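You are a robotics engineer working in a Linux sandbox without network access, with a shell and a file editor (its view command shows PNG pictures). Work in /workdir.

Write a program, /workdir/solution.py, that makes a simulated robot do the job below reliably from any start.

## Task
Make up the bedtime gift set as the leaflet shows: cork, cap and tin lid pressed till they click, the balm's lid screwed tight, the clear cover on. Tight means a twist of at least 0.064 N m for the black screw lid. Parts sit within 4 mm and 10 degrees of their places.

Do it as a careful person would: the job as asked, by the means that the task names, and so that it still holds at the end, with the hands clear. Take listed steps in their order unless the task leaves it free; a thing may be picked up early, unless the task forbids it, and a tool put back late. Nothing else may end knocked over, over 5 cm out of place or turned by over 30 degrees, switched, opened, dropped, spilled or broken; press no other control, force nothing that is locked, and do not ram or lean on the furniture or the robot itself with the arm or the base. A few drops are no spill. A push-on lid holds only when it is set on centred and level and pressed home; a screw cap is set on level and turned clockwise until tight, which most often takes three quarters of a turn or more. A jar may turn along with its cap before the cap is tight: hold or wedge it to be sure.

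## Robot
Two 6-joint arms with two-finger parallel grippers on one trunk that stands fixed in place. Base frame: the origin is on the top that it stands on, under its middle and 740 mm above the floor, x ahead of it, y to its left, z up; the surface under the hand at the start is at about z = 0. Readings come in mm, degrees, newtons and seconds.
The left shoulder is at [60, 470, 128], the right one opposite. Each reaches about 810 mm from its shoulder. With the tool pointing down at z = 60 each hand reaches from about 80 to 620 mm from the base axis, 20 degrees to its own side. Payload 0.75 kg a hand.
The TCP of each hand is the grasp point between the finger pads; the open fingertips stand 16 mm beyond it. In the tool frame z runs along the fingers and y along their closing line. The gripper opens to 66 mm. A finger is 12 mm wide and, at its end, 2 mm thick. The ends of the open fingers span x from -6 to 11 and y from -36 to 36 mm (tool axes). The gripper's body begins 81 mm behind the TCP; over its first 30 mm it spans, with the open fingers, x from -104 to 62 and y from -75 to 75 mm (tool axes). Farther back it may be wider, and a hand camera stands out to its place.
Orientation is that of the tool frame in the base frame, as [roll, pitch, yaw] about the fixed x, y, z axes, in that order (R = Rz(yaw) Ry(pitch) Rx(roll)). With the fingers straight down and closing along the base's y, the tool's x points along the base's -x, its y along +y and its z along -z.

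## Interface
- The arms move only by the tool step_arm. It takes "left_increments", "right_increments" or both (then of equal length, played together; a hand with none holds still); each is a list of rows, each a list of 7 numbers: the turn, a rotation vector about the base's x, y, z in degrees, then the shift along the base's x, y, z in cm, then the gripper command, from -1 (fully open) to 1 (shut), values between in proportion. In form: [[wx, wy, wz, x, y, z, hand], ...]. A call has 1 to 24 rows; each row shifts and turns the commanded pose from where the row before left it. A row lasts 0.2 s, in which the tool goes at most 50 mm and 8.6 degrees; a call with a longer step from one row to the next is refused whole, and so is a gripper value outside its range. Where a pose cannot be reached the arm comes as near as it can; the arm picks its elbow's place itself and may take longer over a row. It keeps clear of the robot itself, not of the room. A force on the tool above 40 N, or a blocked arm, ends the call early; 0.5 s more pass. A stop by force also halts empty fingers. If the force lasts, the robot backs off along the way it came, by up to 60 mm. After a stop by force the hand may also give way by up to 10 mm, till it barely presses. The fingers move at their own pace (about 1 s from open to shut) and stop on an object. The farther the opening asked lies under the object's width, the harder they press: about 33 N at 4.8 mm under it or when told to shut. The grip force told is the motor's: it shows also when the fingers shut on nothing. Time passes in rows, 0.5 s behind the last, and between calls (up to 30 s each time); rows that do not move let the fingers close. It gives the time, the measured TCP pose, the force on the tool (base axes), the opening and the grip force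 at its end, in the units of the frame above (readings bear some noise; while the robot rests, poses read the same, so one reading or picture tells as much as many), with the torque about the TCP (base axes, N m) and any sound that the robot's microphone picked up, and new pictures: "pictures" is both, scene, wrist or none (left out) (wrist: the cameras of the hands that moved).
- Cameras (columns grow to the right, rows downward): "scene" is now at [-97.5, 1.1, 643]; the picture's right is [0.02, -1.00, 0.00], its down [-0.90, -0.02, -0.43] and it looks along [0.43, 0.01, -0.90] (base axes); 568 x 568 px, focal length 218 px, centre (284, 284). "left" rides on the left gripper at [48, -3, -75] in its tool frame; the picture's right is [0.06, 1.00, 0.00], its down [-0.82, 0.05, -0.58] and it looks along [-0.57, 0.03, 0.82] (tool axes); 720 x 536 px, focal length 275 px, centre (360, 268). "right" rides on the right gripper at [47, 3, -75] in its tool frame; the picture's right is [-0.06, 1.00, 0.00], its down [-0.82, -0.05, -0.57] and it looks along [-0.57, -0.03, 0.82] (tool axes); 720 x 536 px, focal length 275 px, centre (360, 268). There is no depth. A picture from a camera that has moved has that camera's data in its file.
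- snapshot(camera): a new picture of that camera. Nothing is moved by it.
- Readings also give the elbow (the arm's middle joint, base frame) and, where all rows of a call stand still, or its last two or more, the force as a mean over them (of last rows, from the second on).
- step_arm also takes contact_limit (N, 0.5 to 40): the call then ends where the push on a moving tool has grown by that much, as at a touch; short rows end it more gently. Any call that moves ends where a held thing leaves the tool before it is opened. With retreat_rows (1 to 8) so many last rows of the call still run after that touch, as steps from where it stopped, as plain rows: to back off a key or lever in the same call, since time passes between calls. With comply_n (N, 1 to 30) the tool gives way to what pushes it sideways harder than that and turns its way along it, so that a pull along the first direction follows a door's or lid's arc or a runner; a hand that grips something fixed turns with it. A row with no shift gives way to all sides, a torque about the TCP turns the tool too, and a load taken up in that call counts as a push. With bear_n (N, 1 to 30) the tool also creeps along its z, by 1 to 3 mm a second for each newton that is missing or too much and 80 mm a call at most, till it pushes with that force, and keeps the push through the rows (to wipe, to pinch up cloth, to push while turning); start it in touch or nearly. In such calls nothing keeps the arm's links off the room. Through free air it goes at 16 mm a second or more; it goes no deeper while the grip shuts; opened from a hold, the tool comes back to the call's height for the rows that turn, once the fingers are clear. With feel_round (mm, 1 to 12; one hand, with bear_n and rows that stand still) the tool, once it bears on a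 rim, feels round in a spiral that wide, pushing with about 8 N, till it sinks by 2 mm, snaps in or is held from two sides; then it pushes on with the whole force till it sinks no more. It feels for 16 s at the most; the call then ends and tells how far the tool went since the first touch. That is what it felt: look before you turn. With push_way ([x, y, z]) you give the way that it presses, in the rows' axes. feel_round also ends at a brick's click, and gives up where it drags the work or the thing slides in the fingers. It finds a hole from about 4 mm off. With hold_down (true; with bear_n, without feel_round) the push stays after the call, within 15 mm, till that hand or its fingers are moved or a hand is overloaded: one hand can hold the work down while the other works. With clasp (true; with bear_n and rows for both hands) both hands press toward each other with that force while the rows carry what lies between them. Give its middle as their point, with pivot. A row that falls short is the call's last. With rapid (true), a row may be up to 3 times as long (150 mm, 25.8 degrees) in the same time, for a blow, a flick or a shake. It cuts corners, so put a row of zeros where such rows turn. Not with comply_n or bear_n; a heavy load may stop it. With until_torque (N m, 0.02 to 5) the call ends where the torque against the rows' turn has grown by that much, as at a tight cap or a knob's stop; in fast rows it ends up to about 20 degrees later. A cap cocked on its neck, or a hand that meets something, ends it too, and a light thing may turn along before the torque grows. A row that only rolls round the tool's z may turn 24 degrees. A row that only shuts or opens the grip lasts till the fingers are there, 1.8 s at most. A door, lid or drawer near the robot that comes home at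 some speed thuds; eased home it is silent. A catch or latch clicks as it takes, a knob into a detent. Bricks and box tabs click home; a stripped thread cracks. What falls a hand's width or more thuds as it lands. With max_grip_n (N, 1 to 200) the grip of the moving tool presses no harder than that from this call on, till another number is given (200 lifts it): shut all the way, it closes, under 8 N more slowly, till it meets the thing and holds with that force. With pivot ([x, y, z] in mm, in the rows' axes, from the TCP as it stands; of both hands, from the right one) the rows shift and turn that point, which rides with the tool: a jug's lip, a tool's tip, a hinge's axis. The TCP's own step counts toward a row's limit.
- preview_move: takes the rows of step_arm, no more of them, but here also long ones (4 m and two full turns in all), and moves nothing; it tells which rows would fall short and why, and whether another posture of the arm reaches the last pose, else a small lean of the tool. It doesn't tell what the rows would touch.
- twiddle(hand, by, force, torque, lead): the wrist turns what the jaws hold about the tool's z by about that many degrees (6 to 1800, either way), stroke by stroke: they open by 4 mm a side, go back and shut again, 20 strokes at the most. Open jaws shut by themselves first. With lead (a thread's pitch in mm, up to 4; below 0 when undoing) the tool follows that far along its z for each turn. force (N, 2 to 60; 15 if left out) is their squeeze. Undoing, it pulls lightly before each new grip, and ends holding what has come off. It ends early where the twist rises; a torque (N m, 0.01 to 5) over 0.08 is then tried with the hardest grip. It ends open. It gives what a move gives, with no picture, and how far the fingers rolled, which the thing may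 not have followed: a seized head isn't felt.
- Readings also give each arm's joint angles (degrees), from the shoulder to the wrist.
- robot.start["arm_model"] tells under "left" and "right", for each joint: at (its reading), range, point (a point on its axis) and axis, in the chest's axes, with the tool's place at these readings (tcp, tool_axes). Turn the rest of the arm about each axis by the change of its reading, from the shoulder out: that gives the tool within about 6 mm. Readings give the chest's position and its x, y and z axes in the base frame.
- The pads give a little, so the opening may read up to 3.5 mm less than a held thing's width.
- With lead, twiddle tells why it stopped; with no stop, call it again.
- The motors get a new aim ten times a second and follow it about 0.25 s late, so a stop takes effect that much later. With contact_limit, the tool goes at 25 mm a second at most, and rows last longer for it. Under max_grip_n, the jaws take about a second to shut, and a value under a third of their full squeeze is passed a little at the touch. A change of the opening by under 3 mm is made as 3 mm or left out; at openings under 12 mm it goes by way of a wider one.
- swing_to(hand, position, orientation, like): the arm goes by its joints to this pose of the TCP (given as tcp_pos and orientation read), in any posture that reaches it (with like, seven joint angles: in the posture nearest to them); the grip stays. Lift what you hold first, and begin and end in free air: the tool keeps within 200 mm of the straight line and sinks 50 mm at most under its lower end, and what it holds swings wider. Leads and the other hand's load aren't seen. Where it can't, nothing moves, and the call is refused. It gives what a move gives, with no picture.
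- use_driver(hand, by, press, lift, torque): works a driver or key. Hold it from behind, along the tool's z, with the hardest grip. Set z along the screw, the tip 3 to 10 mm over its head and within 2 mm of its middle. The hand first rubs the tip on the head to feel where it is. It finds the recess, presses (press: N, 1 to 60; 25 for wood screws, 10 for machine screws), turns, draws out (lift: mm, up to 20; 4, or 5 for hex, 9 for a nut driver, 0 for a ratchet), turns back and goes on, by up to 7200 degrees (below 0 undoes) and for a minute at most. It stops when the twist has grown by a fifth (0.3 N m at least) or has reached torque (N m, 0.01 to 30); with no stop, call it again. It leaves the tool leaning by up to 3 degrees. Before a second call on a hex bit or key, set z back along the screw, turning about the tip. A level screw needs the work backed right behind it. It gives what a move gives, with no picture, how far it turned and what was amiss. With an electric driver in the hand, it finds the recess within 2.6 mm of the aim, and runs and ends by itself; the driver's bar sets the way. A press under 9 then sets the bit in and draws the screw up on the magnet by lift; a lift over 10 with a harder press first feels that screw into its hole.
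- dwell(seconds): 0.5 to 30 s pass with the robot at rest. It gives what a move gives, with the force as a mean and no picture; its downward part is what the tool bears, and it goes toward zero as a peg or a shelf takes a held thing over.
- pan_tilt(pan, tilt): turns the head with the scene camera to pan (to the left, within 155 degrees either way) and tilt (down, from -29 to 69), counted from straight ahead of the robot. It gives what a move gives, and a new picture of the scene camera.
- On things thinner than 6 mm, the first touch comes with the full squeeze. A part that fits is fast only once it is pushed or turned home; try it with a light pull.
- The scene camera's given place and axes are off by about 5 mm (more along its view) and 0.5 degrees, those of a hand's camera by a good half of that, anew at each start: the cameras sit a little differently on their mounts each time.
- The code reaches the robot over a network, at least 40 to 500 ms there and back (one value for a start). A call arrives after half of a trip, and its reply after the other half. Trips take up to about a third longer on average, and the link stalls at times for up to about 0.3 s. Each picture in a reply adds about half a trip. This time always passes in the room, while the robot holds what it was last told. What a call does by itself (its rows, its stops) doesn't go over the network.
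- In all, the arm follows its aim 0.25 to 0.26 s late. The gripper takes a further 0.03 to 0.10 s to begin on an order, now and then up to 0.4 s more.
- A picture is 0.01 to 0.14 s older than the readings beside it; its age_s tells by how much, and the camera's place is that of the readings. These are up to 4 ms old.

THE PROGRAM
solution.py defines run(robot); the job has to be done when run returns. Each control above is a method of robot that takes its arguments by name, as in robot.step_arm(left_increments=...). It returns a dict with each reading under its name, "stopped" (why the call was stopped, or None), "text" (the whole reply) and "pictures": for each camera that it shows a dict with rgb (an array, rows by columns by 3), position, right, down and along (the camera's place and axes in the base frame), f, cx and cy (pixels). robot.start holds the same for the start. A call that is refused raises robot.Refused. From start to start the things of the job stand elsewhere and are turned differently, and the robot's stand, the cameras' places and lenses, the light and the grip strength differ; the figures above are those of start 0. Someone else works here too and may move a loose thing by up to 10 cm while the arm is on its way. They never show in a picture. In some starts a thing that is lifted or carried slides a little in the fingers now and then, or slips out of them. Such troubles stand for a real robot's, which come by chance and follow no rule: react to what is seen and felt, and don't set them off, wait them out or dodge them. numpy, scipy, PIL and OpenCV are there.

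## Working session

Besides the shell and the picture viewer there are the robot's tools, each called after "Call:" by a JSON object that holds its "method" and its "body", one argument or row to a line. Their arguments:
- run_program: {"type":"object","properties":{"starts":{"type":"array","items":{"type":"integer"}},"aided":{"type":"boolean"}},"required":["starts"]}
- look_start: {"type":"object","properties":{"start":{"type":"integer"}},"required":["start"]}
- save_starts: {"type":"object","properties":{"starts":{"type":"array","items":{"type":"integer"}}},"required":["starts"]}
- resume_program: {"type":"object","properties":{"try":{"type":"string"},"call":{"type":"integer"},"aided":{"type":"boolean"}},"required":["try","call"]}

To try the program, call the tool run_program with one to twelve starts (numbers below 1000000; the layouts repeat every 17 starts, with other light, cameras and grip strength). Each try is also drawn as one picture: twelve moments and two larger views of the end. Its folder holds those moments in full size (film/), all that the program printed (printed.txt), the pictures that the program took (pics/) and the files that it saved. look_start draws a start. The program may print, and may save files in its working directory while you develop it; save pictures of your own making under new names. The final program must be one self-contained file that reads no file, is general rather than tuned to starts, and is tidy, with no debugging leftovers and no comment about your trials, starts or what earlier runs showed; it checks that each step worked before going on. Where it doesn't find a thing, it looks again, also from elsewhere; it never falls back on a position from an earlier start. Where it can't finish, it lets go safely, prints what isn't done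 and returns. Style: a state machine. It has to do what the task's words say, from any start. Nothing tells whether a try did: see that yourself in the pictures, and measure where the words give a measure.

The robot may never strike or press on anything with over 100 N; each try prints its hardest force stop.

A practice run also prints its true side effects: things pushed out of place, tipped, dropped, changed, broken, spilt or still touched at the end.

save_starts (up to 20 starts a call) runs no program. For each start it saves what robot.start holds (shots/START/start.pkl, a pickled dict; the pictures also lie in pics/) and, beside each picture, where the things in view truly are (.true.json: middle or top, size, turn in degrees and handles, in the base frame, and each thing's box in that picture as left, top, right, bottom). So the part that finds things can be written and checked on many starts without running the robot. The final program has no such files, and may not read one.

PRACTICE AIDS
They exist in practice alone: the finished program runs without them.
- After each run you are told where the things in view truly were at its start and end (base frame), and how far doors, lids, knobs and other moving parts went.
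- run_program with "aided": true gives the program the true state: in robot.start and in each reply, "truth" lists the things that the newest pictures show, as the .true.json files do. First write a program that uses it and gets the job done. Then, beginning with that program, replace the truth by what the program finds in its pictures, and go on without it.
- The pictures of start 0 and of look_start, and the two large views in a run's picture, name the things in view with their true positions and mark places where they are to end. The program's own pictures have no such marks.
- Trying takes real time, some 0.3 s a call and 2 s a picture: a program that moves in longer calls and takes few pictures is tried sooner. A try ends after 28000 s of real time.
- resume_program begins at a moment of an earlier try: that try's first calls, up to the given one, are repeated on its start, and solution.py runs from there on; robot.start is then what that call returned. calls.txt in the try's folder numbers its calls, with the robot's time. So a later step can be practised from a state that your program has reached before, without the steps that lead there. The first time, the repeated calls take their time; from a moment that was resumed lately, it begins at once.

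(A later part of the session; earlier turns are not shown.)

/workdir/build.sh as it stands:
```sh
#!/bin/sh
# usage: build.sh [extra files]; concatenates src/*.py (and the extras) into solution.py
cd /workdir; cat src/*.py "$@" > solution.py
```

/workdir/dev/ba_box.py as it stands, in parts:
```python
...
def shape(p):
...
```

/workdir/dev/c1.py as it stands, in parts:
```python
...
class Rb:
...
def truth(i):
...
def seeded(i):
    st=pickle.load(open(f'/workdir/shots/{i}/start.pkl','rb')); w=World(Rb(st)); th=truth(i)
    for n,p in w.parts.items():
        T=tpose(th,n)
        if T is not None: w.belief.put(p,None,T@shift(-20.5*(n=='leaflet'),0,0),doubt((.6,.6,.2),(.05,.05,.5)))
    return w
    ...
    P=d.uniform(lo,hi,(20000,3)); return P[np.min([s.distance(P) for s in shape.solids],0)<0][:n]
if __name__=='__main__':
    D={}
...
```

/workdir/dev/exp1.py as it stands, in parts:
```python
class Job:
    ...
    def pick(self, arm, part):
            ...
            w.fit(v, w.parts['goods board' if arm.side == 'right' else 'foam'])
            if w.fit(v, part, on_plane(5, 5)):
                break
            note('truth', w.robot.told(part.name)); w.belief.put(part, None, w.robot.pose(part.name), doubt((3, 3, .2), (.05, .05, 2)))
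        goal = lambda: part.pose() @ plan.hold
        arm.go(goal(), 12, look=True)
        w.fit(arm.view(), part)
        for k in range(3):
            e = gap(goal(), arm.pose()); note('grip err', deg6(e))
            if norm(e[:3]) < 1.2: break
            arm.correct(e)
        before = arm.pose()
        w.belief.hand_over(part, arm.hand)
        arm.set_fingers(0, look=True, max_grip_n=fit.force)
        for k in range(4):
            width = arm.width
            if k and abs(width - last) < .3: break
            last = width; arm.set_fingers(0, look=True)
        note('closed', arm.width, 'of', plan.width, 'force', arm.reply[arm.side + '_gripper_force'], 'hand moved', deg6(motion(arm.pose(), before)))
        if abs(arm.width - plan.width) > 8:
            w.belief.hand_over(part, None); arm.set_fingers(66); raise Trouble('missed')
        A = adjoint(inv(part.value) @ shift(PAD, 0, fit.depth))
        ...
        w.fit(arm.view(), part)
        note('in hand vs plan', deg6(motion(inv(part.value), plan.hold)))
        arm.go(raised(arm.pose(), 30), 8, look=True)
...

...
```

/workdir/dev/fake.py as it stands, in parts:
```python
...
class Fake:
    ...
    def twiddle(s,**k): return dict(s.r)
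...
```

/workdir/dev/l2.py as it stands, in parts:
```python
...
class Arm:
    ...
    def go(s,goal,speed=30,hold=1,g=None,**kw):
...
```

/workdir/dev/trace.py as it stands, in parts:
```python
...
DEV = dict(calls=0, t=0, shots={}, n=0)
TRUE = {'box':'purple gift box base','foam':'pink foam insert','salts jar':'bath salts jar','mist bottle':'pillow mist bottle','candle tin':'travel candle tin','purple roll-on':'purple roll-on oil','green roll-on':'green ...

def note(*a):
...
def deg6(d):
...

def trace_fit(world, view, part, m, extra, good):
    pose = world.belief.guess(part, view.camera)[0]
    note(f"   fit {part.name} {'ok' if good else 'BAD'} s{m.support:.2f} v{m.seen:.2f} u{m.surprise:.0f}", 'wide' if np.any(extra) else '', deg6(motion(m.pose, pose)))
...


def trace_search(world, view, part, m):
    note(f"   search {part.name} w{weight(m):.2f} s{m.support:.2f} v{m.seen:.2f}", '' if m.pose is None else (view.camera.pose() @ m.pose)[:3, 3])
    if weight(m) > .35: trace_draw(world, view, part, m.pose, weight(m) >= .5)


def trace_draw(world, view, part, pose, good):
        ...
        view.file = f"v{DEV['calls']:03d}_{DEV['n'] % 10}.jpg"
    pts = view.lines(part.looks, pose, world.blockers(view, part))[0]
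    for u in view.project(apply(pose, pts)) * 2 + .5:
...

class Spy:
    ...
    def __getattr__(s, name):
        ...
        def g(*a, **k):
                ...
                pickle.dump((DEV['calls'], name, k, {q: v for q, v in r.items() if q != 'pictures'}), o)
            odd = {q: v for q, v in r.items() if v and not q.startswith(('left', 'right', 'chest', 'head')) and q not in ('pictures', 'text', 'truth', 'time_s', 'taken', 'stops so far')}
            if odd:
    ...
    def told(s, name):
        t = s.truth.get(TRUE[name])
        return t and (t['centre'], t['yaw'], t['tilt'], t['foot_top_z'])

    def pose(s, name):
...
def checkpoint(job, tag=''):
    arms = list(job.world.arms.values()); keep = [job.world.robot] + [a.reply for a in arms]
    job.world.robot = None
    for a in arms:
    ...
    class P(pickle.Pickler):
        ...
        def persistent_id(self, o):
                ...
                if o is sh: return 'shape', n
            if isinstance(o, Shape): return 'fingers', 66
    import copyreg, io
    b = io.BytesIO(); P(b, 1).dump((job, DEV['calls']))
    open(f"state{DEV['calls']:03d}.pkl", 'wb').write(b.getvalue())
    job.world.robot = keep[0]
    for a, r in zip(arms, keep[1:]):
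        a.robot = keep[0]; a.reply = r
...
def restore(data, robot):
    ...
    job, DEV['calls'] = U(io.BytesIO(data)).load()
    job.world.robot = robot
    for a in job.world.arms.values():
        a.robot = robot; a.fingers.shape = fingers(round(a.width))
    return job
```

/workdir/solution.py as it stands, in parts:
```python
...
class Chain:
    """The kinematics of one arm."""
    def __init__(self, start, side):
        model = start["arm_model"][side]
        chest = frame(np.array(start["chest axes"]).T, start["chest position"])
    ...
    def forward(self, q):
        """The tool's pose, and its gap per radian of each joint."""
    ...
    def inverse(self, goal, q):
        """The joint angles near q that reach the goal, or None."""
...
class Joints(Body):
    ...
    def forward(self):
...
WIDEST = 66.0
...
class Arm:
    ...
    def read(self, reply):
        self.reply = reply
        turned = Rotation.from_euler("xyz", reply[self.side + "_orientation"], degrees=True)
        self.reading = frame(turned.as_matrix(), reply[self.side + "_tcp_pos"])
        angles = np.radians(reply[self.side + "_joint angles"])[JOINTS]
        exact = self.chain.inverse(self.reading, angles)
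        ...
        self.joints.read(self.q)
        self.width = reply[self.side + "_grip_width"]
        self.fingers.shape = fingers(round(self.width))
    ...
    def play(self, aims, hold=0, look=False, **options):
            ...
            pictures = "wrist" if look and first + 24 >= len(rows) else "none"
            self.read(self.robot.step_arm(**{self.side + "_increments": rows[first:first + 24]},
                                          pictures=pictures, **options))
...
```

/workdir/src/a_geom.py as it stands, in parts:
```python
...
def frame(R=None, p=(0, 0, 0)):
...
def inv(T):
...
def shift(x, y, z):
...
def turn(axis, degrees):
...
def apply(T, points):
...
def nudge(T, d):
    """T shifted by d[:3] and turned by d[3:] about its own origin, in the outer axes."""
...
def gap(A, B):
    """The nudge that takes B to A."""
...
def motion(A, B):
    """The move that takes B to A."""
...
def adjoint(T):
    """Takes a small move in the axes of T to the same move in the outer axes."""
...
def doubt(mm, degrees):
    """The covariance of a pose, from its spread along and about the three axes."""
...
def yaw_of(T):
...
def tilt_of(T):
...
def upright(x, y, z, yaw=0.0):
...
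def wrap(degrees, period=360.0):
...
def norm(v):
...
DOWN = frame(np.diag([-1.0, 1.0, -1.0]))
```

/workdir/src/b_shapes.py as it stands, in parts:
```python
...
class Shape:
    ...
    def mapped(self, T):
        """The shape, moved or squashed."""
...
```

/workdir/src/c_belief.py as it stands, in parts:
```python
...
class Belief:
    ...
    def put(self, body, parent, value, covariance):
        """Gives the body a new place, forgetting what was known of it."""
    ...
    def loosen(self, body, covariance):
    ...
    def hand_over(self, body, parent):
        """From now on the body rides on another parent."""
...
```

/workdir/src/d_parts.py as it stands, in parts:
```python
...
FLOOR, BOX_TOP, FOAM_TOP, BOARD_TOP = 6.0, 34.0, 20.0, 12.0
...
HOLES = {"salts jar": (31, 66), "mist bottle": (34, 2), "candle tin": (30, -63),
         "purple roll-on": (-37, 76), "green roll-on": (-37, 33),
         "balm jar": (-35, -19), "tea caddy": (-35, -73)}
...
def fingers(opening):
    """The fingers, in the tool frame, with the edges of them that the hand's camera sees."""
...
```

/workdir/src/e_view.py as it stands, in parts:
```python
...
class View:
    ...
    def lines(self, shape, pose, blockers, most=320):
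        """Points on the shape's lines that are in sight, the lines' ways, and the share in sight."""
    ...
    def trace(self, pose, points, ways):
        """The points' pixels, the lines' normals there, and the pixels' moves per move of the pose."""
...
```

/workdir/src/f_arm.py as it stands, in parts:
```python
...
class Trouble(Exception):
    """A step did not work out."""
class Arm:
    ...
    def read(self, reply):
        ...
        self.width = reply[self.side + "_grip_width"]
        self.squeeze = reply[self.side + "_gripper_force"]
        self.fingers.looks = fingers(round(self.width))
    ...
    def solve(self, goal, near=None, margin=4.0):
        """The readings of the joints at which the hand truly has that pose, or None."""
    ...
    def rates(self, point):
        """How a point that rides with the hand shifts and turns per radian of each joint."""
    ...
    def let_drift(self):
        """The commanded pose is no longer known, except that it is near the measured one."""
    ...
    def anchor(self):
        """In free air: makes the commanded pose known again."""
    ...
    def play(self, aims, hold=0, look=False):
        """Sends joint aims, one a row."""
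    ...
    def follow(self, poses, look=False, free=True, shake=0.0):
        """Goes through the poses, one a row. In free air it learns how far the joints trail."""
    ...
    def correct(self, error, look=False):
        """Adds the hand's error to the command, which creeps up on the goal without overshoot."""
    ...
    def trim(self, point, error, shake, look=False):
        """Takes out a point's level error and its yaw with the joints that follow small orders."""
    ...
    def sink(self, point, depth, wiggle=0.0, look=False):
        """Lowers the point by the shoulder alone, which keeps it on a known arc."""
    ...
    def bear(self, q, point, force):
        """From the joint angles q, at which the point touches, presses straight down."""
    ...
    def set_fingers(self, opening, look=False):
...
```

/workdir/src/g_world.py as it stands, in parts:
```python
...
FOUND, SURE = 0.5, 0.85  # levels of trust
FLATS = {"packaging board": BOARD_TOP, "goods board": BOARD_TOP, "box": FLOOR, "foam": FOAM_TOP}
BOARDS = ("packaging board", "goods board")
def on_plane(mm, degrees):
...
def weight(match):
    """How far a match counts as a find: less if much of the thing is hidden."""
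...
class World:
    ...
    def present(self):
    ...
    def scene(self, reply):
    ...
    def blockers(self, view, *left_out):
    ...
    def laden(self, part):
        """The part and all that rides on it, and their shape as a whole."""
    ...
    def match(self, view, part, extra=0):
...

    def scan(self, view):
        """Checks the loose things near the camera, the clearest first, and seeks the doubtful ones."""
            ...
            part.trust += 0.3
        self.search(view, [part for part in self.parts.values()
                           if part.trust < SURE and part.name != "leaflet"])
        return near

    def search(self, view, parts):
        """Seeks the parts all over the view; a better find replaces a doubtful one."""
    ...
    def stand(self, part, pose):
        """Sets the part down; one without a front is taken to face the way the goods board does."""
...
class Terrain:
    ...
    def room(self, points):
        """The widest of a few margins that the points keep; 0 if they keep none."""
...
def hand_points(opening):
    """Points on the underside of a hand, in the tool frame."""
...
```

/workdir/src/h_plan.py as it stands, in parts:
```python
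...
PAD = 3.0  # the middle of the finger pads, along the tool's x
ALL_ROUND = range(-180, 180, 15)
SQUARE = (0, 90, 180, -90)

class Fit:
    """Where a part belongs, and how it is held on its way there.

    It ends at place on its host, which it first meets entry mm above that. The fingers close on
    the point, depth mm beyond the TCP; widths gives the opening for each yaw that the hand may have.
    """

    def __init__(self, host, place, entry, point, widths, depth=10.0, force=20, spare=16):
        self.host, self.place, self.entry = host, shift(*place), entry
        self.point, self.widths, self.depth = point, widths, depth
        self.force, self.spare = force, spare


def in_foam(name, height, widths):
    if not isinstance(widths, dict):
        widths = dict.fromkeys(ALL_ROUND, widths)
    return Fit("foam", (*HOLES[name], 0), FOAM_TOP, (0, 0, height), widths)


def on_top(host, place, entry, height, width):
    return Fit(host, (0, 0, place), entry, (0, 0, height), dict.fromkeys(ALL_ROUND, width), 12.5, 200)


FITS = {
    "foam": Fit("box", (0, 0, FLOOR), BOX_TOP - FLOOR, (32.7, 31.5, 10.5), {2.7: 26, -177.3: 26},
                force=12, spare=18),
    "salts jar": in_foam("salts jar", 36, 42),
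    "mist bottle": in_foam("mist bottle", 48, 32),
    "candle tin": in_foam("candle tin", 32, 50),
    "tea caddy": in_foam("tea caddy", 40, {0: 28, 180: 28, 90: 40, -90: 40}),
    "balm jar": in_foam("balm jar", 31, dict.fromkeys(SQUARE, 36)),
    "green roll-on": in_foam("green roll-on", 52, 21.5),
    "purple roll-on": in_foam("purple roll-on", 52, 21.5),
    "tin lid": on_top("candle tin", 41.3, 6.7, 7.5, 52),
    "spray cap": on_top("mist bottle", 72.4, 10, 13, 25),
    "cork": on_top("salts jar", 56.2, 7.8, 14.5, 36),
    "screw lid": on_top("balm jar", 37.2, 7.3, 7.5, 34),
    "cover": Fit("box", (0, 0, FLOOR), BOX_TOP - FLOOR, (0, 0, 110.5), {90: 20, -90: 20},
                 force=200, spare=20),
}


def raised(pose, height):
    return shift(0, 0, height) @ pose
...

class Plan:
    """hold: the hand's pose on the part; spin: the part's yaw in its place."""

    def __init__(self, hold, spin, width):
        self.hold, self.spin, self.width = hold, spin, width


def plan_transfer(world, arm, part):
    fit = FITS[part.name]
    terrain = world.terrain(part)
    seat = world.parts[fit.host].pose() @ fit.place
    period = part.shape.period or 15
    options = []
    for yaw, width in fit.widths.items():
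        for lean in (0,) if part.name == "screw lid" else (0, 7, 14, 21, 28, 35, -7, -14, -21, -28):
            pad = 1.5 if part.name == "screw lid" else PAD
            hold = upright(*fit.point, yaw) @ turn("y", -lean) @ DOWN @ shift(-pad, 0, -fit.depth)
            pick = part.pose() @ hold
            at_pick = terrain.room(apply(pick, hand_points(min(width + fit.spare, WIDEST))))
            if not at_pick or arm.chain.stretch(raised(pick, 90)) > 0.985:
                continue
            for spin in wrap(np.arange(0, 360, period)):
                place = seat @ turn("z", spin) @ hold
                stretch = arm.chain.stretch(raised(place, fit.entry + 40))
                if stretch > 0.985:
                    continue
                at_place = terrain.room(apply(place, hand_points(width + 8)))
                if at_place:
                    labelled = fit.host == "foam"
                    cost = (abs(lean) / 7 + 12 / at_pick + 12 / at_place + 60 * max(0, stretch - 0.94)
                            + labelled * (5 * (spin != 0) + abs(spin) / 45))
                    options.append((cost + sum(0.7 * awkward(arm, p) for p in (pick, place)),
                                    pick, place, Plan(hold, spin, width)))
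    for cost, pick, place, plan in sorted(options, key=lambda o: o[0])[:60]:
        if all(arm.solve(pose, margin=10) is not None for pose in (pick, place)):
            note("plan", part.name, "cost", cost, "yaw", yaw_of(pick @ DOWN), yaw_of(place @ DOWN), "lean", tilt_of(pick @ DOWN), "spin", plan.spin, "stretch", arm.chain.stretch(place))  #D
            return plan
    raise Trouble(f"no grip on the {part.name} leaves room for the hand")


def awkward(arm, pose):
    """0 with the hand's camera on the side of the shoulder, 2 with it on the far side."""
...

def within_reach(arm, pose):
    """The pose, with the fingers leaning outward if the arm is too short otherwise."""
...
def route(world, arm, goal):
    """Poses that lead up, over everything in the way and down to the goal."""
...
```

```bash
cd /workdir && python3 - <<'E'
p='src/h_plan.py'; s=open(p).read()
a=s.index('class Fit:'); b=s.index('def raised(')
s=s[:a]+'''class Fit:
    """Where a part belongs, and how it is held on its way there.

    It ends at place on its host, which it first meets entry mm above that. The fingers close on
    the point, depth mm beyond the TCP, to squeeze mm under its width; widths gives that width for
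    each yaw that the hand may have. closure names the state that makes a lid fast.
    """

    def __init__(self, host, place, entry, point, widths, depth=10.0, squeeze=7.0, soft=False, closure=None):
        self.host, self.place, self.entry = host, shift(*place), entry
        self.point, self.depth, self.squeeze = point, depth, squeeze
        self.widths = widths if isinstance(widths, dict) else dict.fromkeys(ALL_ROUND, widths)
        self.soft, self.closure = soft, closure


def in_foam(name, height, widths):
    return Fit("foam", (*HOLES[name], 0), FOAM_TOP, (0, 0, height), widths)


def on_top(host, place, entry, height, width, closure="press", **options):
    return Fit(host, (0, 0, place), entry, (0, 0, height), width, 12.5, closure=closure, **options)


# The leaflet's steps, in their order.
FITS = {
    "foam": Fit("box", (0, 0, FLOOR), BOX_TOP - FLOOR, (32.7, 31.5, 10.5), {2.7: 26, -177.3: 26},
                squeeze=8, soft=True),
    "salts jar": in_foam("salts jar", 36, 42),
    "mist bottle": in_foam("mist bottle", 48, 32),
    "candle tin": in_foam("candle tin", 32, 50),
    "tin lid": on_top("candle tin", 40, 8, 7.5, 52),
    "spray cap": on_top("mist bottle", 70, 12.3, 13, 25),
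    "cork": on_top("salts jar", 56.2, 7.8, 14.5, 36, squeeze=4.5, soft=True),
    "tea caddy": in_foam("tea caddy", 40, {0: 28, 180: 28, 90: 40, -90: 40}),
    "balm jar": in_foam("balm jar", 31, dict.fromkeys(SQUARE, 36)),
    "screw lid": on_top("balm jar", 37.2, 7.3, 7.5, 34, "screw"),
    "green roll-on": in_foam("green roll-on", 52, 21.5),
    "purple roll-on": in_foam("purple roll-on", 52, 21.5),
    "cover": Fit("box", (0, 0, FLOOR), BOX_TOP - FLOOR, (0, 0, 110.5), {90: 20, -90: 20}),
}


'''+s[b:]
a=s.index('class Plan:'); b=s.index('def awkward(')
s=s[:a]+'''class Plan:
    """hold: the hand's pose on the part; spin: the part's yaw in its place."""

    def __init__(self, arm, hold, spin, width):
        self.arm, self.hold, self.spin, self.width = arm, hold, spin, width
        self.opening = min(width + 17, WIDEST)


def plan_transfer(world, arm, part, shunned):
    """The best way for this arm to hold the part, other than the shunned ones; None if there is none."""
    fit = FITS[part.name]
    terrain = world.terrain(part)
    seat = world.parts[fit.host].pose() @ fit.place
    turning = fit.closure == "screw"
    options = []
    for yaw, width in fit.widths.items():
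        for lean in (0,) if turning else (0, 7, 14, 21, 28, 35, -7, -14, -21, -28):
            hold = (upright(*fit.point, yaw) @ turn("y", -lean) @ DOWN
                    @ shift(-1.0 if turning else -PAD, 0, -fit.depth))
            pick = part.pose() @ hold
            at_pick = terrain.room(apply(pick, hand_points(Plan(arm, hold, 0, width).opening)))
            if not at_pick or arm.chain.stretch(raised(pick, 90)) > 0.985:
                continue
            tried = sum(plan.arm is arm and norm(motion(hold, plan.hold)[3:]) < 0.3 for plan in shunned)
            for spin in wrap(np.arange(0, 360, part.shape.period or 15)):
                place = seat @ turn("z", spin) @ hold
                stretch = arm.chain.stretch(raised(place, fit.entry + 40))
                at_place = stretch < 0.985 and terrain.room(apply(place, hand_points(width + 8)))
                if at_place:
                    label_astray = (fit.host == "foam") * (5 * (spin != 0) + abs(spin) / 45)
                    cost = (abs(lean) / 7 + 12 / at_pick + 12 / at_place + 60 * max(0, stretch - 0.94)
                            + 0.7 * (awkward(arm, pick) + awkward(arm, place)) + label_astray + 3 * tried)
                    options.append((cost, pick, place, Plan(arm, hold, spin, width)))
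    for cost, pick, place, plan in sorted(options, key=lambda option: option[0])[:80]:
        if all(arm.solve(pose, margin=10) is not None for pose in (pick, place)):
            note("plan", arm.side, part.name, "cost", cost, "yaw", yaw_of(pick @ DOWN), yaw_of(place @ DOWN), "lean", tilt_of(pick @ DOWN), "spin", plan.spin, "stretch", arm.chain.stretch(place))  #D
            return plan
    return None


'''+s[b:]
s=s.replace('''def within_reach(''','''def overlook(arm, spot, height):
    """A pose from which the hand's camera sees that spot."""
    x, y = out = np.asarray(spot[:2]) - arm.chain.shoulder[:2]
    at = arm.chain.shoulder[:2] + out * np.clip(norm(out), 230, 540) / norm(out)
    return within_reach(arm, upright(*at, height, np.degrees(np.arctan2(y, x))) @ DOWN)


def within_reach(''')
open(p,'w').write(s)
E
cat > src/i_job.py <<'E'


# ---------------------------------------------------------------- the job

ATTEMPTS = 7  # troubles that one part may bring before the job is given up
TIP = (3.4, 0, 17.06)  # the end of the shut fingers, in the tool frame


class Job:
    """A state machine: each state does one thing, checks it, and names the next state."""

    def __init__(self, robot):
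        self.robot = robot
        self.world = World(robot)
        self.to_do = list(FITS)
        self.arm = self.world.arms["left"]
        self.part = self.fit = self.plan = self.home = None
        self.shunned, self.troubles, self.fast = [], 0, False

    def run(self, state="survey"):
        while state:
            trace_state(self, state)  #D
            try:
                state = getattr(self, state)()
            except (Trouble, self.robot.Refused) as trouble:
                print(f"{state}: {trouble}")
                note("TROUBLE", state, trouble)  #D
                self.troubles += 1
                state = "recover" if self.troubles < ATTEMPTS else "finish" if self.troubles < ATTEMPTS + 3 else None
        print("Not done: " + ", ".join(self.to_do) if self.to_do else "The gift set is made up.")

    # ------------------------------------------------------------ states

    def survey(self):
        world = self.world
        for arm in world.arms.values():
            world.fit(arm.view(), arm.fingers)
        self.glance(self.robot.start, "box", *BOARDS)
        for arm in world.arms.values():
            world.scan(arm.view(), seek=False)
        for arm in world.arms.values():
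            self.park(arm)
        for tilt in (60, 45):
            if not world.parts["leaflet"].trust:
                self.glance(self.robot.pan_tilt(pan=0, tilt=tilt), "leaflet", "box", *BOARDS)
        for name in (*BOARDS, "box"):
            if world.parts[name].trust:
                for spot in around(world.parts[name], 0 if name == "box" else 55):
                    self.look_over(spot, 220 if name == "box" else 300)
        for name in ("box", *FITS):
            self.find(world.parts[name])
        return "choose"

    def choose(self):
        if not self.to_do:
            return "finish"
        self.part, self.fit = self.world.parts[self.to_do[0]], FITS[self.to_do[0]]
        self.shunned, self.troubles, self.fast = [], 0, False
        return "approach"

    def approach(self):
        """Hovers over the part, and makes sure that it and its neighbours are where they were."""
        world, part = self.world, self.part
        for _ in range(4):
            self.find(world.parts["box"])
            self.find(part)
            self.plan = self.choose_grip()
            arm = self.take_turn(self.plan.arm)
            arm.opening = self.plan.opening
            expected = part.pose()
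            self.travel(arm, raised(expected @ self.plan.hold, self.clearing() + 20))
            there = part in world.scan(arm.view())
            strayed = motion(part.pose(), expected)
            free = world.terrain(part).room(apply(part.pose() @ self.plan.hold, hand_points(arm.opening)))
            if there and free and norm(strayed[:3]) < 15 and norm(strayed[3:]) < 0.2:
                return "grasp"
        raise Trouble(f"the {part.name} is not where it seems to be")

    def grasp(self):
        world, arm, part, fit, plan = self.world, self.arm, self.part, self.fit, self.plan
        arm.go(raised(part.pose() @ plan.hold, 2), 12, look=True)
        if world.fit(arm.view(), part, on_plane(3, 3)) is False:
            part.trust = 0.0
            raise Trouble(f"the {part.name} is not between the fingers")
        for _ in range(5):
            error = gap(part.pose() @ plan.hold, arm.pose())
            note("grip err", deg6(error))  #D
            if norm(error[:3]) < 1.6:
                break
            arm.correct(error)
        self.home, middle = part.pose(), shift(*fit.point)
        planned = inv(plan.hold) @ middle
        astray = gap(inv(arm.pose()) @ self.home @ middle, planned) * (1, 0, 1, 0, 1, 0)
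        arm.set_fingers(plan.width - fit.squeeze)
        note("closed", arm.width, "of", plan.width, "force", arm.squeeze)  #D
        if not self.gripping():
            raise Trouble(f"the fingers have missed the {part.name}")
        world.belief.put(part, arm.hand, nudge(planned, astray) @ inv(middle), doubt(0, 0))
        world.belief.loosen(part, self.in_fingers(0.9, 2.5))
        arm.load, arm.sounds = part, ""
        arm.go(raised(arm.pose(), 25), 8, look=True)
        self.check_load(arm.view())
        note("in hand vs plan", deg6(motion(inv(part.value), plan.hold)), "width", arm.width)  #D
        return "carry"

    def carry(self):
        world, arm, box = self.world, self.arm, self.world.parts["box"]
        for _ in range(3):
            self.find(box)
            self.take_turn(arm)
            self.travel(arm, within_reach(arm, self.hand_for(self.fit.entry + 32)))
            view = arm.view()
            self.check_load(view)
            if self.check_host(view, on_plane(5, 2.5)):
                return "insert"
            box.trust = 0.0
        raise Trouble("the box is not where it seems to be")

    def insert(self):
        arm, entry = self.arm, self.fit.entry
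        for attempt in range(5):
            self.line_up()
            for depth, wiggle in ((self.offset()[2] - entry + 5, 0), (6, self.shake() / 2), (9, self.shake())):
                if self.offset()[2] > entry - 3:
                    arm.sink(self.part.pose()[:3, 3], depth, wiggle)
                    note("sunk", depth, deg6(self.offset()), arm.reply[arm.side + "_force"])  #D
            if self.offset()[2] < entry - 3:
                for beyond in (3, 8):
                    height = self.offset()[2]
                    if height > 1.2:
                        arm.follow([self.hand_for(h) for h in np.linspace(height, -beyond, 2 + int(height / 3))[1:]],
                                   look=True, free=False)
                        note("down", deg6(self.offset()), arm.reply[arm.side + "_force"])  #D
            view = arm.view()
            self.check_load(view)
            self.check_host(view, on_plane(2, 1))
            note("seen", deg6(self.offset()), "entry", entry, self.robot.told(self.part.name))  #D
            if self.seated():
                return "screw" if self.fit.closure == "screw" else "release"
        raise Trouble(f"the {self.part.name} does not go into its place")

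    def screw(self):
        arm = self.arm
        for _ in range(3):
            arm.read(self.robot.twiddle(hand=arm.side, by=720, force=20, torque=0.1, lead=2))
            arm.let_drift()
            note("TWIDDLE", arm.reply["text"][:700].replace("\n", " | "), deg6(self.offset()))  #D
            self.fast = "tight" in arm.reply["text"] or "rose" in arm.reply["text"]
            if self.fast:
                break
        return "release"

    def release(self):
        world, arm, part = self.world, self.arm, self.part
        self.let_go()
        world.belief.put(part, world.parts[self.fit.host], self.fit.place @ turn("z", self.plan.spin),
                         doubt((0.6, 0.6, 0.8 + bool(self.fit.closure)), (1, 1, 1.5 * bool(part.shape.period))))
        world.belief.loosen(world.parts["box"], on_plane(1, 0.5))
        return "inspect"

    def inspect(self):
        world, arm, part = self.world, self.arm, self.part
        self.travel(arm, within_reach(arm, raised(part.pose() @ self.plan.hold, self.clearing())))
        view = arm.view()
        self.check_host(view, on_plane(3, 1.5), itself=False)
        there = world.fit(view, part, doubt((2, 2, 8), (5, 5, 3 * bool(part.shape.period))))
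        note("RESULT", part.name, there, deg6(self.offset()), self.robot.told(part.name), "box", self.robot.told("box"))  #D
        self.fast = self.fast or "snap" in arm.sounds
        if there is False or not self.seated():
            world.belief.hand_over(part, None)
            part.trust *= bool(there)
            raise Trouble(f"the {part.name} does not sit in its place")
        if self.fit.closure == "press" and not self.fast:
            return "press"
        self.to_do.pop(0)
        return "choose"

    def press(self):
        """Presses a lid home with the ends of the shut fingers."""
        world, arm, part = self.world, self.arm, self.part
        facing = frame(arm.pose()[:3, :3]) @ shift(*-np.array(TIP))

        def top():
            return apply(part.pose(), (0, 0, part.shape.height))

        arm.set_fingers(0)
        arm.go(shift(*top() + (0, 0, 7)) @ facing, 8, shake=3)
        for _ in range(4):
            error = gap(shift(*top() + (0, 0, 5)) @ facing, arm.pose())
            note("tip err", deg6(error))  #D
            if norm(error[:2]) < 1.5:
                break
            arm.correct(error)
        arm.sink(top(), apply(arm.pose(), TIP)[2] - top()[2] + 4)
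        touching = arm.q
        note("touch", apply(arm.pose(), TIP) - top(), arm.reply[arm.side + "_force"])  #D
        try:
            for force in (8, 14, 19, 24, 28, 32, 36):
                if "snap" not in arm.sounds:
                    arm.bear(touching, apply(arm.pose(), TIP), force)
                    note("press", force, apply(arm.pose(), TIP) - top(), arm.reply[arm.side + "_force"], self.robot.told(part.name))  #D
        except Trouble:
            pass
        arm.bear(touching, top(), 0)
        world.belief.loosen(part, doubt((0.5, 0.5, 2), (1, 1, 0)))
        world.belief.loosen(world.parts["box"], on_plane(1, 0.5))
        arm.go(raised(arm.pose(), 15), 8)
        arm.opening = self.plan.opening
        if "snap" not in arm.sounds:
            raise Trouble(f"the {part.name} has not clicked")
        return "inspect"

    def recover(self):
        world, arm, part = self.world, self.arm, self.part
        if not part:
            return "survey"
        arm.play([], 1)
        if arm.load and not self.gripping():
            world.stand(part, upright(*part.pose()[:2, 3], 0))
            part.trust, part.looks, arm.load = 0.0, part.shape, None
        if arm.load and self.troubles % 2:
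            return "carry"
        if arm.load:
            self.put_back()
        elif self.plan:
            arm.set_fingers(max(arm.width, self.plan.opening))
        if part.parent:
            return "inspect"
        self.shunned += [self.plan] if self.plan else []
        return "approach"

    def finish(self):
        if self.arm.load:
            self.put_back()
        for arm in self.world.arms.values():
            self.park(arm)
        return None

    # ------------------------------------------------------------ looking

    def glance(self, reply, *names):
        """Seeks large things in a picture of the scene camera."""
        world = self.world
        view = world.scene(reply)
        for part in [world.parts[name] for name in names if not world.parts[name].trust]:
            world.search(view, [part])
            if part.trust:
                world.belief.loosen(part, on_plane(3, 1.5))
                part.trust = FOUND

    def look_over(self, spot, height):
        idle = [arm for arm in self.world.arms.values() if not arm.load]
        arm = self.take_turn(min(idle, key=lambda a: norm(a.chain.shoulder[:2] - spot)), keep=True)
        arm.opening = WIDEST
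        self.travel(arm, overlook(arm, spot, height))
        self.world.scan(arm.view())

    def find(self, part):
        """Looks from ever farther afield until the part shows."""
        last = around(part, 0) + around(part, 70) if part.value is not None else []
        places = [spot for other in self.world.present() if other.name in FLATS for spot in around(other, 80)]
        table = [np.array((x, y)) for y in (450, 150, -150, -450) for x in (200, 400)]
        for spot in last + places + table:
            if part.trust:
                return
            self.look_over(spot, 240)
        if not part.trust:
            raise Trouble(f"the {part.name} is not to be seen")

    def check_host(self, view, wider, itself=True):
        """Updates the box and what bears the part in it; tells whether the box is there."""
        world, host = self.world, self.world.parts[self.fit.host]
        there = world.fit(view, world.parts["box"], wider, slack=0.3 if host.parent else 0.1)
        for part in (world.parts["foam"], host if host.name not in FLATS else None):
            if part and part.parent and part is not self.part:
                world.belief.loosen(part, on_plane(0.3, 0.15 * bool(part.shape.period)))
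                world.fit(view, part)
        return there is not False

    def check_load(self, view):
        """Updates where the part sits in the fingers."""
        world, part = self.world, self.part
        if not self.gripping():
            raise Trouble(f"the {part.name} has slipped out")
        world.belief.loosen(part, self.in_fingers(0.15, 0.2))
        if self.fit.soft:
            self.gauge_squash(view)
        return world.fit(view, part, self.in_fingers(3, 5), self.in_fingers(7, 14))

    def gauge_squash(self, view):
        """A soft part looks narrower along the closing line: finds by how much."""
        part, grip = self.part, inv(self.part.value)

        def merit(scale):
            part.looks = part.shape.mapped(grip @ np.diag([1, scale, 1, 1]) @ inv(grip))
            return self.world.match(view, part).merit

        scale = (self.arm.width + 0.8) / self.plan.width
        for step in (0.018, 0.006):
            scale = max(scale + step * np.arange(-2, 3), key=merit)
        merit(scale)
        note("squash", round(scale * self.plan.width, 2), "width", self.arm.width)  #D

    # ------------------------------------------------------------ moving

    def travel(self, arm, goal, look=True):
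        arm.follow(route(self.world, arm, goal), look)
        if arm.adrift:
            arm.anchor()

    def parking(self, arm):
        x, y, _ = arm.chain.shoulder
        return overlook(arm, (x + 270, y - 70 * np.sign(y)), 260)

    def park(self, arm):
        if norm(arm.pose()[:3, 3] - self.parking(arm)[:3, 3]) > 40 or arm.adrift:
            self.travel(arm, self.parking(arm), look=False)

    def take_turn(self, arm, keep=False):
        """Gets the other arm out of this one's way."""
        for other in self.world.arms.values():
            if other is not arm:
                self.park(other)
        self.arm = self.arm if keep else arm
        return arm

    def choose_grip(self):
        where = self.part.pose()[:3, 3]
        for arm in sorted(self.world.arms.values(), key=lambda a: norm(a.chain.shoulder - where)):
            plan = plan_transfer(self.world, arm, self.part, self.shunned)
            if plan:
                return plan
        raise Trouble(f"no grip on the {self.part.name} leaves room for the hand")

    def line_up(self):
        """Brings the part just over its place, so that the shoulder's arc leads into it."""
        arm, part, entry = self.arm, self.part, self.fit.entry
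        large = part.shape.radius > 50
        if self.offset()[2] > entry + 20:
            arm.go(self.hand_for(entry + 14), 7)
        elif self.offset()[2] < entry + 8:
            arm.go(raised(arm.pose(), entry + 12 - self.offset()[2]), 7)
        arm.go(self.hand_for(entry + 4.5), 4, look=True, shake=self.shake())
        for attempt in range(9):
            if attempt < 2 or large:
                view = arm.view()
                self.check_load(view)
                self.check_host(view, on_plane(2, 1))
            error, point = -self.offset(), part.pose()[:3, 3]
            over, arc = -error[2] - entry, arm.rates(point)[:3, SHOULDER]
            error[:2] += over * arc[:2] / arc[2]
            error[5] *= bool(part.shape.period)
            note("hover", deg6(error), "over", over)  #D
            astray = norm(error[:2]) + abs(error[5]) * part.shape.radius * 0.7
            if not 1.0 < over < 9 or astray > 4:
                arm.go(self.hand_for(entry + 11), 4)
                arm.go(self.hand_for(entry + 4.5), 4, look=attempt < 1 or large, shake=self.shake())
            elif astray > (0.55 if large else 0.8):
                arm.trim(point, error, self.shake(), look=attempt < 1 or large)
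            else:
                return

    def let_go(self):
        arm, part = self.arm, self.part
        self.world.belief.hand_over(part, None)
        part.looks, arm.load = part.shape, None
        arm.set_fingers(self.plan.width + 9)

    def put_back(self):
        """Sets the part down where it was taken from."""
        arm, part = self.arm, self.part
        self.travel(arm, raised(self.home, 12) @ inv(part.value), look=False)
        arm.go(raised(self.home, -2) @ inv(part.value), 4, free=False)
        self.let_go()
        self.world.belief.put(part, None, self.home, doubt((3, 3, 0.5), (0.3, 0.3, 3)))

    # ------------------------------------------------------------ measures

    def seat(self):
        return self.world.parts[self.fit.host].pose() @ self.fit.place @ turn("z", self.plan.spin)

    def hand_for(self, height):
        """The hand's pose that has the part so high over its place."""
        return raised(self.seat(), height) @ inv(self.part.value)

    def offset(self):
        return gap(self.part.pose(), self.seat())

    def seated(self):
        """Whether the part is in its place; a lid that is not yet fast may stand proud."""
        offset = self.offset()
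        proud = self.fit.entry - 2.5 if self.fit.closure and not self.fast else 3.0
        slant = 8 if self.part.shape.radius < 50 else 2
        return norm(offset[:2]) < 3 and offset[2] < proud and np.degrees(norm(offset[3:5])) < slant

    def clearing(self):
        """How far the hand has to rise from its hold to be well clear of the part."""
        return self.part.shape.height - self.fit.point[2] + 32

    def shake(self):
        return 1.5 if self.part.shape.radius > 50 else 3.0

    def gripping(self):
        arm, width = self.arm, self.plan.width
        return arm.squeeze > 3.5 and -self.fit.squeeze - 2.5 < arm.width - width < 5

    def in_fingers(self, mm, degrees):
        """The doubt of the held part's pose, if it may have slid and turned so much in the fingers."""
        A = adjoint(inv(self.part.value) @ shift(PAD, 0, self.fit.depth))
        return A @ doubt((mm, 0.6 * mm, mm), (0.6 * degrees, degrees, 0.6 * degrees)) @ A.T


def around(part, apart):
    """The part's middle, or two spots so far before and behind it."""
    return [part.pose()[:2, 3] + (x, 0) for x in sorted({-apart, apart})]
E
cat > dev/main.py <<'E'


def run(robot):
    Job(Spy(robot)).run()
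E
python3 - <<'E'
p='/workdir/src/g_world.py'; s=open(p).read()
s=s.replace("def scan(self, view):","def scan(self, view, seek=True):")
s=s.replace('''        self.search(view, [part for part in self.parts.values()
                           if part.trust < SURE and part.name != "leaflet"])
''','''        self.search(view, [part for part in self.parts.values()
                           if seek and part.trust < SURE and not part.parent and part.name != "leaflet"])
''')
open(p,'w').write(s)
p='/workdir/dev/trace.py'; s=open(p).read()
s=s.replace('''def trace_fit(world, view, part, m, extra, good):
''','''def trace_state(job, state):
    if state in ('approach', 'carry', 'press', 'screw') and not job.troubles:
        checkpoint(job, state)
    note('STATE', state, job.part and job.part.name)
    if state == 'choose' and not job.part:
        for n, p in job.world.parts.items():
            T = job.robot.pose(n)
            note('  map', n, f'{p.trust:.2f}', None if p.value is None else deg6(gap(p.pose(), T))[[0, 1, 2, 5]] if T is not None else p.pose()[:3, 3])


def trace_fit(world, view, part, m, extra, good, least):
    if m.seen < .12 or (least > .5 and not good):
        return
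''')
s=s.replace("keep = [job.world.robot] + [a.reply for a in arms]\n    job.world.robot = None","keep = [job.world.robot] + [a.reply for a in arms]\n    job.world.robot = job.robot = None")
s=s.replace("    job.world.robot = keep[0]\n","    job.world.robot = job.robot = keep[0]\n")
s=s.replace("    job.world.robot = robot\n","    job.world.robot = job.robot = robot\n")
s=s.replace("            if isinstance(o, Shape): return 'fingers', 66\n","").replace("; a.fingers.shape = fingers(round(a.width))","")
s=s.replace("view.lines(part.looks, pose, world.blockers(view, part))[0]","view.lines(part.looks, pose, world.blockers(view, *world.laden(part)[0]))[0]")
s=s.replace("""'' if m.pose is None else (view.camera.pose() @ m.pose)[:3, 3])
    if""","""'' if m.pose is None else (view.camera.pose() @ m.pose)[:3, 3]) if weight(m) > .3 else 0
    if""")
s=s.replace("('left', 'right', 'chest', 'head')) and q","('left_', 'right_', 'chest', 'head', 'left joints', 'right joints')) and q")
s=s.replace("P(b, 1)","P(b, 4)")
open(p,'w').write(s)
E
cat > dev/d1.py <<'E'
"""survey logic on the start pictures"""
from c1 import *
import off
off.trace_search=lambda *a:None; off.note=lambda *a:None
def T0(th,n):
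    t=[t for t in th if t['name']==TRUE[n]]
    if not t: return None
    t=t[0]; return upright(*t['centre'][:2],t['foot_top_z'][0],wrap(t['yaw']+90))@shift(-20.5*(n=='leaflet'),0,0)
if __name__=='__main__':
  for i in map(int,sys.argv[1:]):
    st=pickle.load(open(f'/workdir/shots/{i}/start.pkl','rb')); j=Job(Rb(st)); w=j.world; th=truth(i); out=[]; t=time.process_time()
    for a in w.arms.values(): w.fit(a.view(),a.fingers)
    j.glance(st,'box',*BOARDS)
    T=T0(th,'leaflet'); p=w.parts['leaflet']; w.belief.put(p,None,upright(570,-40,0) if T is None else T,doubt(1,1)); p.trust=1
    for a in w.arms.values(): w.scan(a.view(),seek=False)
    for s in ('right','left'): w.scan(w.arms[s].view())
    for n,p in w.parts.items():
        T=T0(th,n)
        if p.value is None: out.append(n[:4]+'-'); continue
        P=p.pose(); e='?' if T is None else f'{norm((P-T)[:2,3]):.0f}'+(f'/{wrap(yaw_of(P)-yaw_of(T),p.shape.period):.0f}' if p.shape.period else '')
        if n!='leaflet': out.append(f"{n[:4]}{p.trust*100:.0f}({e})")
    print(i,' '.join(out),f't{time.process_time()-t:.0f}',flush=True)
E
cd dev; (python3 d1.py 0 1 2 3 4 5 6 7 8 & python3 d1.py 9 10 11 12 13 14 15 16; wait) 2>&1 | tail -30
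```

```text
0 box170(7/-0) pack110(?) good170(6/-1) foam- cove- mist62(8) gree110(8) purp- salt88(7) tea 115(8/0) cand72(8) balm89(7/-0) spra- cork- tin 107(7) scre64(8) t24
9 box170(5/1) pack110(4/1) good170(6/1) foam72(8/1) cove- mist68(6) gree106(5) purp72(9) salt91(7) tea 109(7/1) cand72(5) balm121(7/1) spra- cork- tin 99(6) scre108(7) t27
1 box170(6/1) pack110(11/1) good110(?) foam- cove55(11/1) mist- gree82(0) purp77(3) salt- tea 84(1/1) cand71(1) balm81(1/1) spra92(3) cork77(4) tin 78(2) scre82(2) t24
10 box170(9/-1) pack110(?) good170(2/-1) foam- cove- mist66(6) gree110(4) purp71(3) salt- tea 84(4/-2) cand103(10) balm88(4/-1) spra- cork- tin 93(2) scre73(3) t23
11 box170(1/-1) pack110(?) good170(10/-0) foam77(4/-1) cove- mist92(7) gree105(4) purp70(6) salt- tea 107(6/-1) cand98(5) balm86(5/-0) spra- cork82(6) tin 115(6) scre73(4) t21
2 box170(7/1) pack110(5/0) good170(11/0) foam92(5/0) cove- mist59(11) gree105(9) purp75(13) salt70(12) tea 81(11/1) cand68(9) balm82(11/0) spra- cork81(12) tin 124(10) scre80(11) t26
12 box170(4/-0) pack110(?) good170(3/-1) foam- cove- mist- gree82(3) purp76(1) salt64(1) tea 80(2/-0) cand93(3) balm83(1/-1) spra95(2) cork88(2) tin 78(4) scre73(2) t17
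3 box170(1/-0) pack110(1/0) good170(3/-0) foam74(2/0) cove- mist60(3) gree103(2) purp74(4) salt88(3) tea 114(6/-1) cand67(2) balm93(4/-1) spra- cork- tin 102(4) scre84(2) t20
13 box170(2/-0) pack110(?) good170(1/-0) foam- cove- mist- gree77(1) purp76(3) salt- tea - cand95(6) balm72(2/1) spra94(1) cork77(2) tin 78(3) scre73(2) t21
4 box170(9/-1) pack110(?) good170(16/-0) foam75(4/-0) cove- mist- gree73(8) purp75(9) salt- tea 77(8/-0) cand99(11) balm71(9/-1) spra92(7) cork67(7) tin 71(7) scre69(7) t24
14 box110(4/-0) pack110(2/0) good110(4/-1) foam- cove- mist63(6) gree62(5) purp63(4) salt70(6) tea 77(5/-0) cand67(6) balm69(5/-1) spra95(3) cork78(4) tin 77(4) scre72(4) t28
5 box170(10/-0) pack110(?) good140(10/0) foam- cove62(8/0) mist66(10) gree67(10) purp71(12) salt86(10) tea 76(12/1) cand101(23) balm89(11/0) spra93(11) cork- tin 84(9) scre77(11) t29
15 box110(6/0) pack110(5/1) good110(6/0) foam- cove- mist59(6) gree84(5) purp71(8) salt- tea 79(6/1) cand68(5) balm82(6/0) spra86(7) cork89(8) tin 92(5) scre66(8) t18
6 box170(3/0) pack110(?) good170(4/-1) foam- cove- mist56(2) gree108(2) purp73(4) salt- tea 77(3/0) cand92(2) balm74(3/-0) spra93(4) cork88(5) tin 126(3) scre69(4) t24
16 box170(7/1) pack110(3/1) good170(1/1) foam79(10/1) cove- mist64(1) gree109(2) purp75(1) salt59(1) tea 77(1/0) cand68(3) balm86(1/0) spra79(4) cork- tin 123(2) scre79(2) t27
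7 box110(7/-1) pack110(8/1) good110(4/-0) foam- cove- mist64(3) gree78(4) purp73(2) salt83(2) tea 78(3/-0) cand73(4) balm86(2/-1) spra- cork77(3) tin 94(4) scre83(2) t24
8 box110(4/-2) pack110(?) good170(5/-3) foam- cove- mist61(9) gree76(9) purp81(4) salt90(10) tea 82(7/-2) cand91(21) balm90(6/-3) spra- cork52(835) tin 72(6) scre78(2) t23
```

```bash
cd /workdir && cat > dev/fake.py <<'E'
"""kinematic dry run of solution.py: vision stubbed, truth from the saved start"""
import sys,pickle,json,glob,os,numpy as np
G={}; exec(compile(open('/workdir/solution.py').read(),'solution.py','exec'),G)
globals().update({k:v for k,v in G.items() if not k.startswith('__')})
class Fake:
    class Refused(Exception): pass
    def __init__(s,n):
        s.start=pickle.load(open(f'/workdir/shots/{n}/start.pkl','rb'))
        s.start['truth']=list({t['name']:t for f in glob.glob(f'/workdir/shots/{n}/pics/000_*.true.json') for t in json.load(open(f))['things']}.values())
        names=[t['name'] for t in s.start['truth']]
        for nm,c,top in (('gift goods board',[325,-360,6],12),('gift packaging board',[320,300,6],12),('gift set leaflet',[590,-30,133],265)):
            if nm not in names: s.start['truth'].append(dict(name=nm,centre=c,yaw=-90,tilt=0,foot_top_z=[0,top]))
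        s.r=dict(s.start); s.ch={a:Chain(s.start,a) for a in('left','right')}; s.q={a:s.ch[a].at.copy() for a in s.ch}; s.T={a:s.ch[a].forward(s.q[a])[0] for a in s.ch}; s.t=0
    def step_arm(s,**k):
        for a in s.ch:
            rows=k.get(a+'_increments')
            if not rows: continue
            assert 1<=len(rows)<=24
            for r in rows:
                assert norm(r[:3])<=8.6 and norm(r[3:6])<=5 and -1<=r[6]<=1
                s.T[a]=nudge(s.T[a],np.r_[np.array(r[3:6])*10,np.radians(r[:3])]); q=s.ch[a].inverse(s.T[a],s.q[a]); s.q[a]=s.q[a] if q is None else q
            s.t+=.2*len(rows)+.9; T=s.ch[a].forward(s.q[a])[0]
            s.r[a+'_tcp_pos']=T[:3,3].tolist(); s.r[a+'_orientation']=Rotation.from_matrix(T[:3,:3]).as_euler('xyz',degrees=True).tolist()
            s.r[a+'_joint angles']=np.insert(np.degrees(s.q[a]),2,0).tolist(); s.r[a+'_grip_width']=(1-r[6])*33; s.r[a+'_gripper_force']=20
            s.r['heard']='snap' if r[6]==1 and len(rows)==4 else None
        s.r['time_s']=s.t; s.r.pop('arm_model',0); return dict(s.r)
    def twiddle(s,**k): return dict(s.r,text='tight')
    def swing_to(s,**k): return dict(s.r)
    def pan_tilt(s,**k): return dict(s.r)
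G['PLAY'][:]=1e-9; G['SAG'][:]=0
G['World'].fit=lambda *a,**k:True
G['World'].scan=lambda s,*a,**k:s.present()
G['Arm'].view=lambda s:None
G['Job'].gauge_squash=lambda *a:None
def glance(j,*a):
    for n,p in j.world.parts.items():
        T=j.robot.pose(n)
        if p.value is None and T is not None: j.world.belief.put(p,None,T,doubt(1,1)); p.trust=1
G['Job'].glance=glance
G['checkpoint']=lambda *a:None
os.makedirs('/tmp/fake',exist_ok=True); os.chdir('/tmp/fake')
for n in map(int,sys.argv[1:]):
    open('log.txt','w'); f=Fake(n); t=time.process_time(); G['DEV']['calls']=0
    G['run'](f); print(n,'sim',round(f.t),'cpu',round(time.process_time()-t),'calls',G['DEV']['calls'],flush=True)
E
./build.sh dev/trace.py dev/main.py && python3 dev/fake.py 0 2>&1 | tail -20; grep -E "plan " /tmp/fake/log.txt | grep -v "in hand"
```

```text
The gift set is made up.
0 sim 453 cpu 18 calls 202
 10    21 plan left foam cost 5.77 yaw -15.30 10.70 lean 7.00 spin 0.00 stretch 0.95
 24    54 plan right salts jar cost 2.66 yaw 21.00 38.00 lean 0.00 spin 0.00 stretch 0.91
 38    89 plan right mist bottle cost 2.05 yaw 36.00 53.00 lean 0.00 spin 0.00 stretch 0.84
 51   119 plan right candle tin cost 2.51 yaw 36.00 53.00 lean 0.00 spin 0.00 stretch 0.76
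 64   148 plan right tin lid cost 4.72 yaw -9.00 -22.00 lean 0.00 spin -30.00 stretch 0.76
 83   187 plan right spray cap cost 4.01 yaw 36.00 53.00 lean 0.00 spin 0.00 stretch 0.86
102   228 plan right cork cost 4.94 yaw 21.00 53.00 lean 0.00 spin 15.00 stretch 0.93
121   269 plan right tea caddy cost 2.88 yaw -15.00 8.00 lean 0.00 spin 0.00 stretch 0.68
134   299 plan right balm jar cost 8.67 yaw 89.00 98.00 lean 7.00 spin 0.00 stretch 0.71
147   328 plan right screw lid cost 4.02 yaw 36.00 53.00 lean 0.00 spin 0.00 stretch 0.74
161   355 plan right green roll-on cost 2.02 yaw 36.00 53.00 lean 0.00 spin 0.00 stretch 0.81
174   383 plan right purple roll-on cost 2.19 yaw 51.00 68.00 lean 0.00 spin 0.00 stretch 0.87
187   413 plan left cover cost 6.69 yaw -108.00 -82.00 lean 28.00 spin 0.00 stretch 0.88
```

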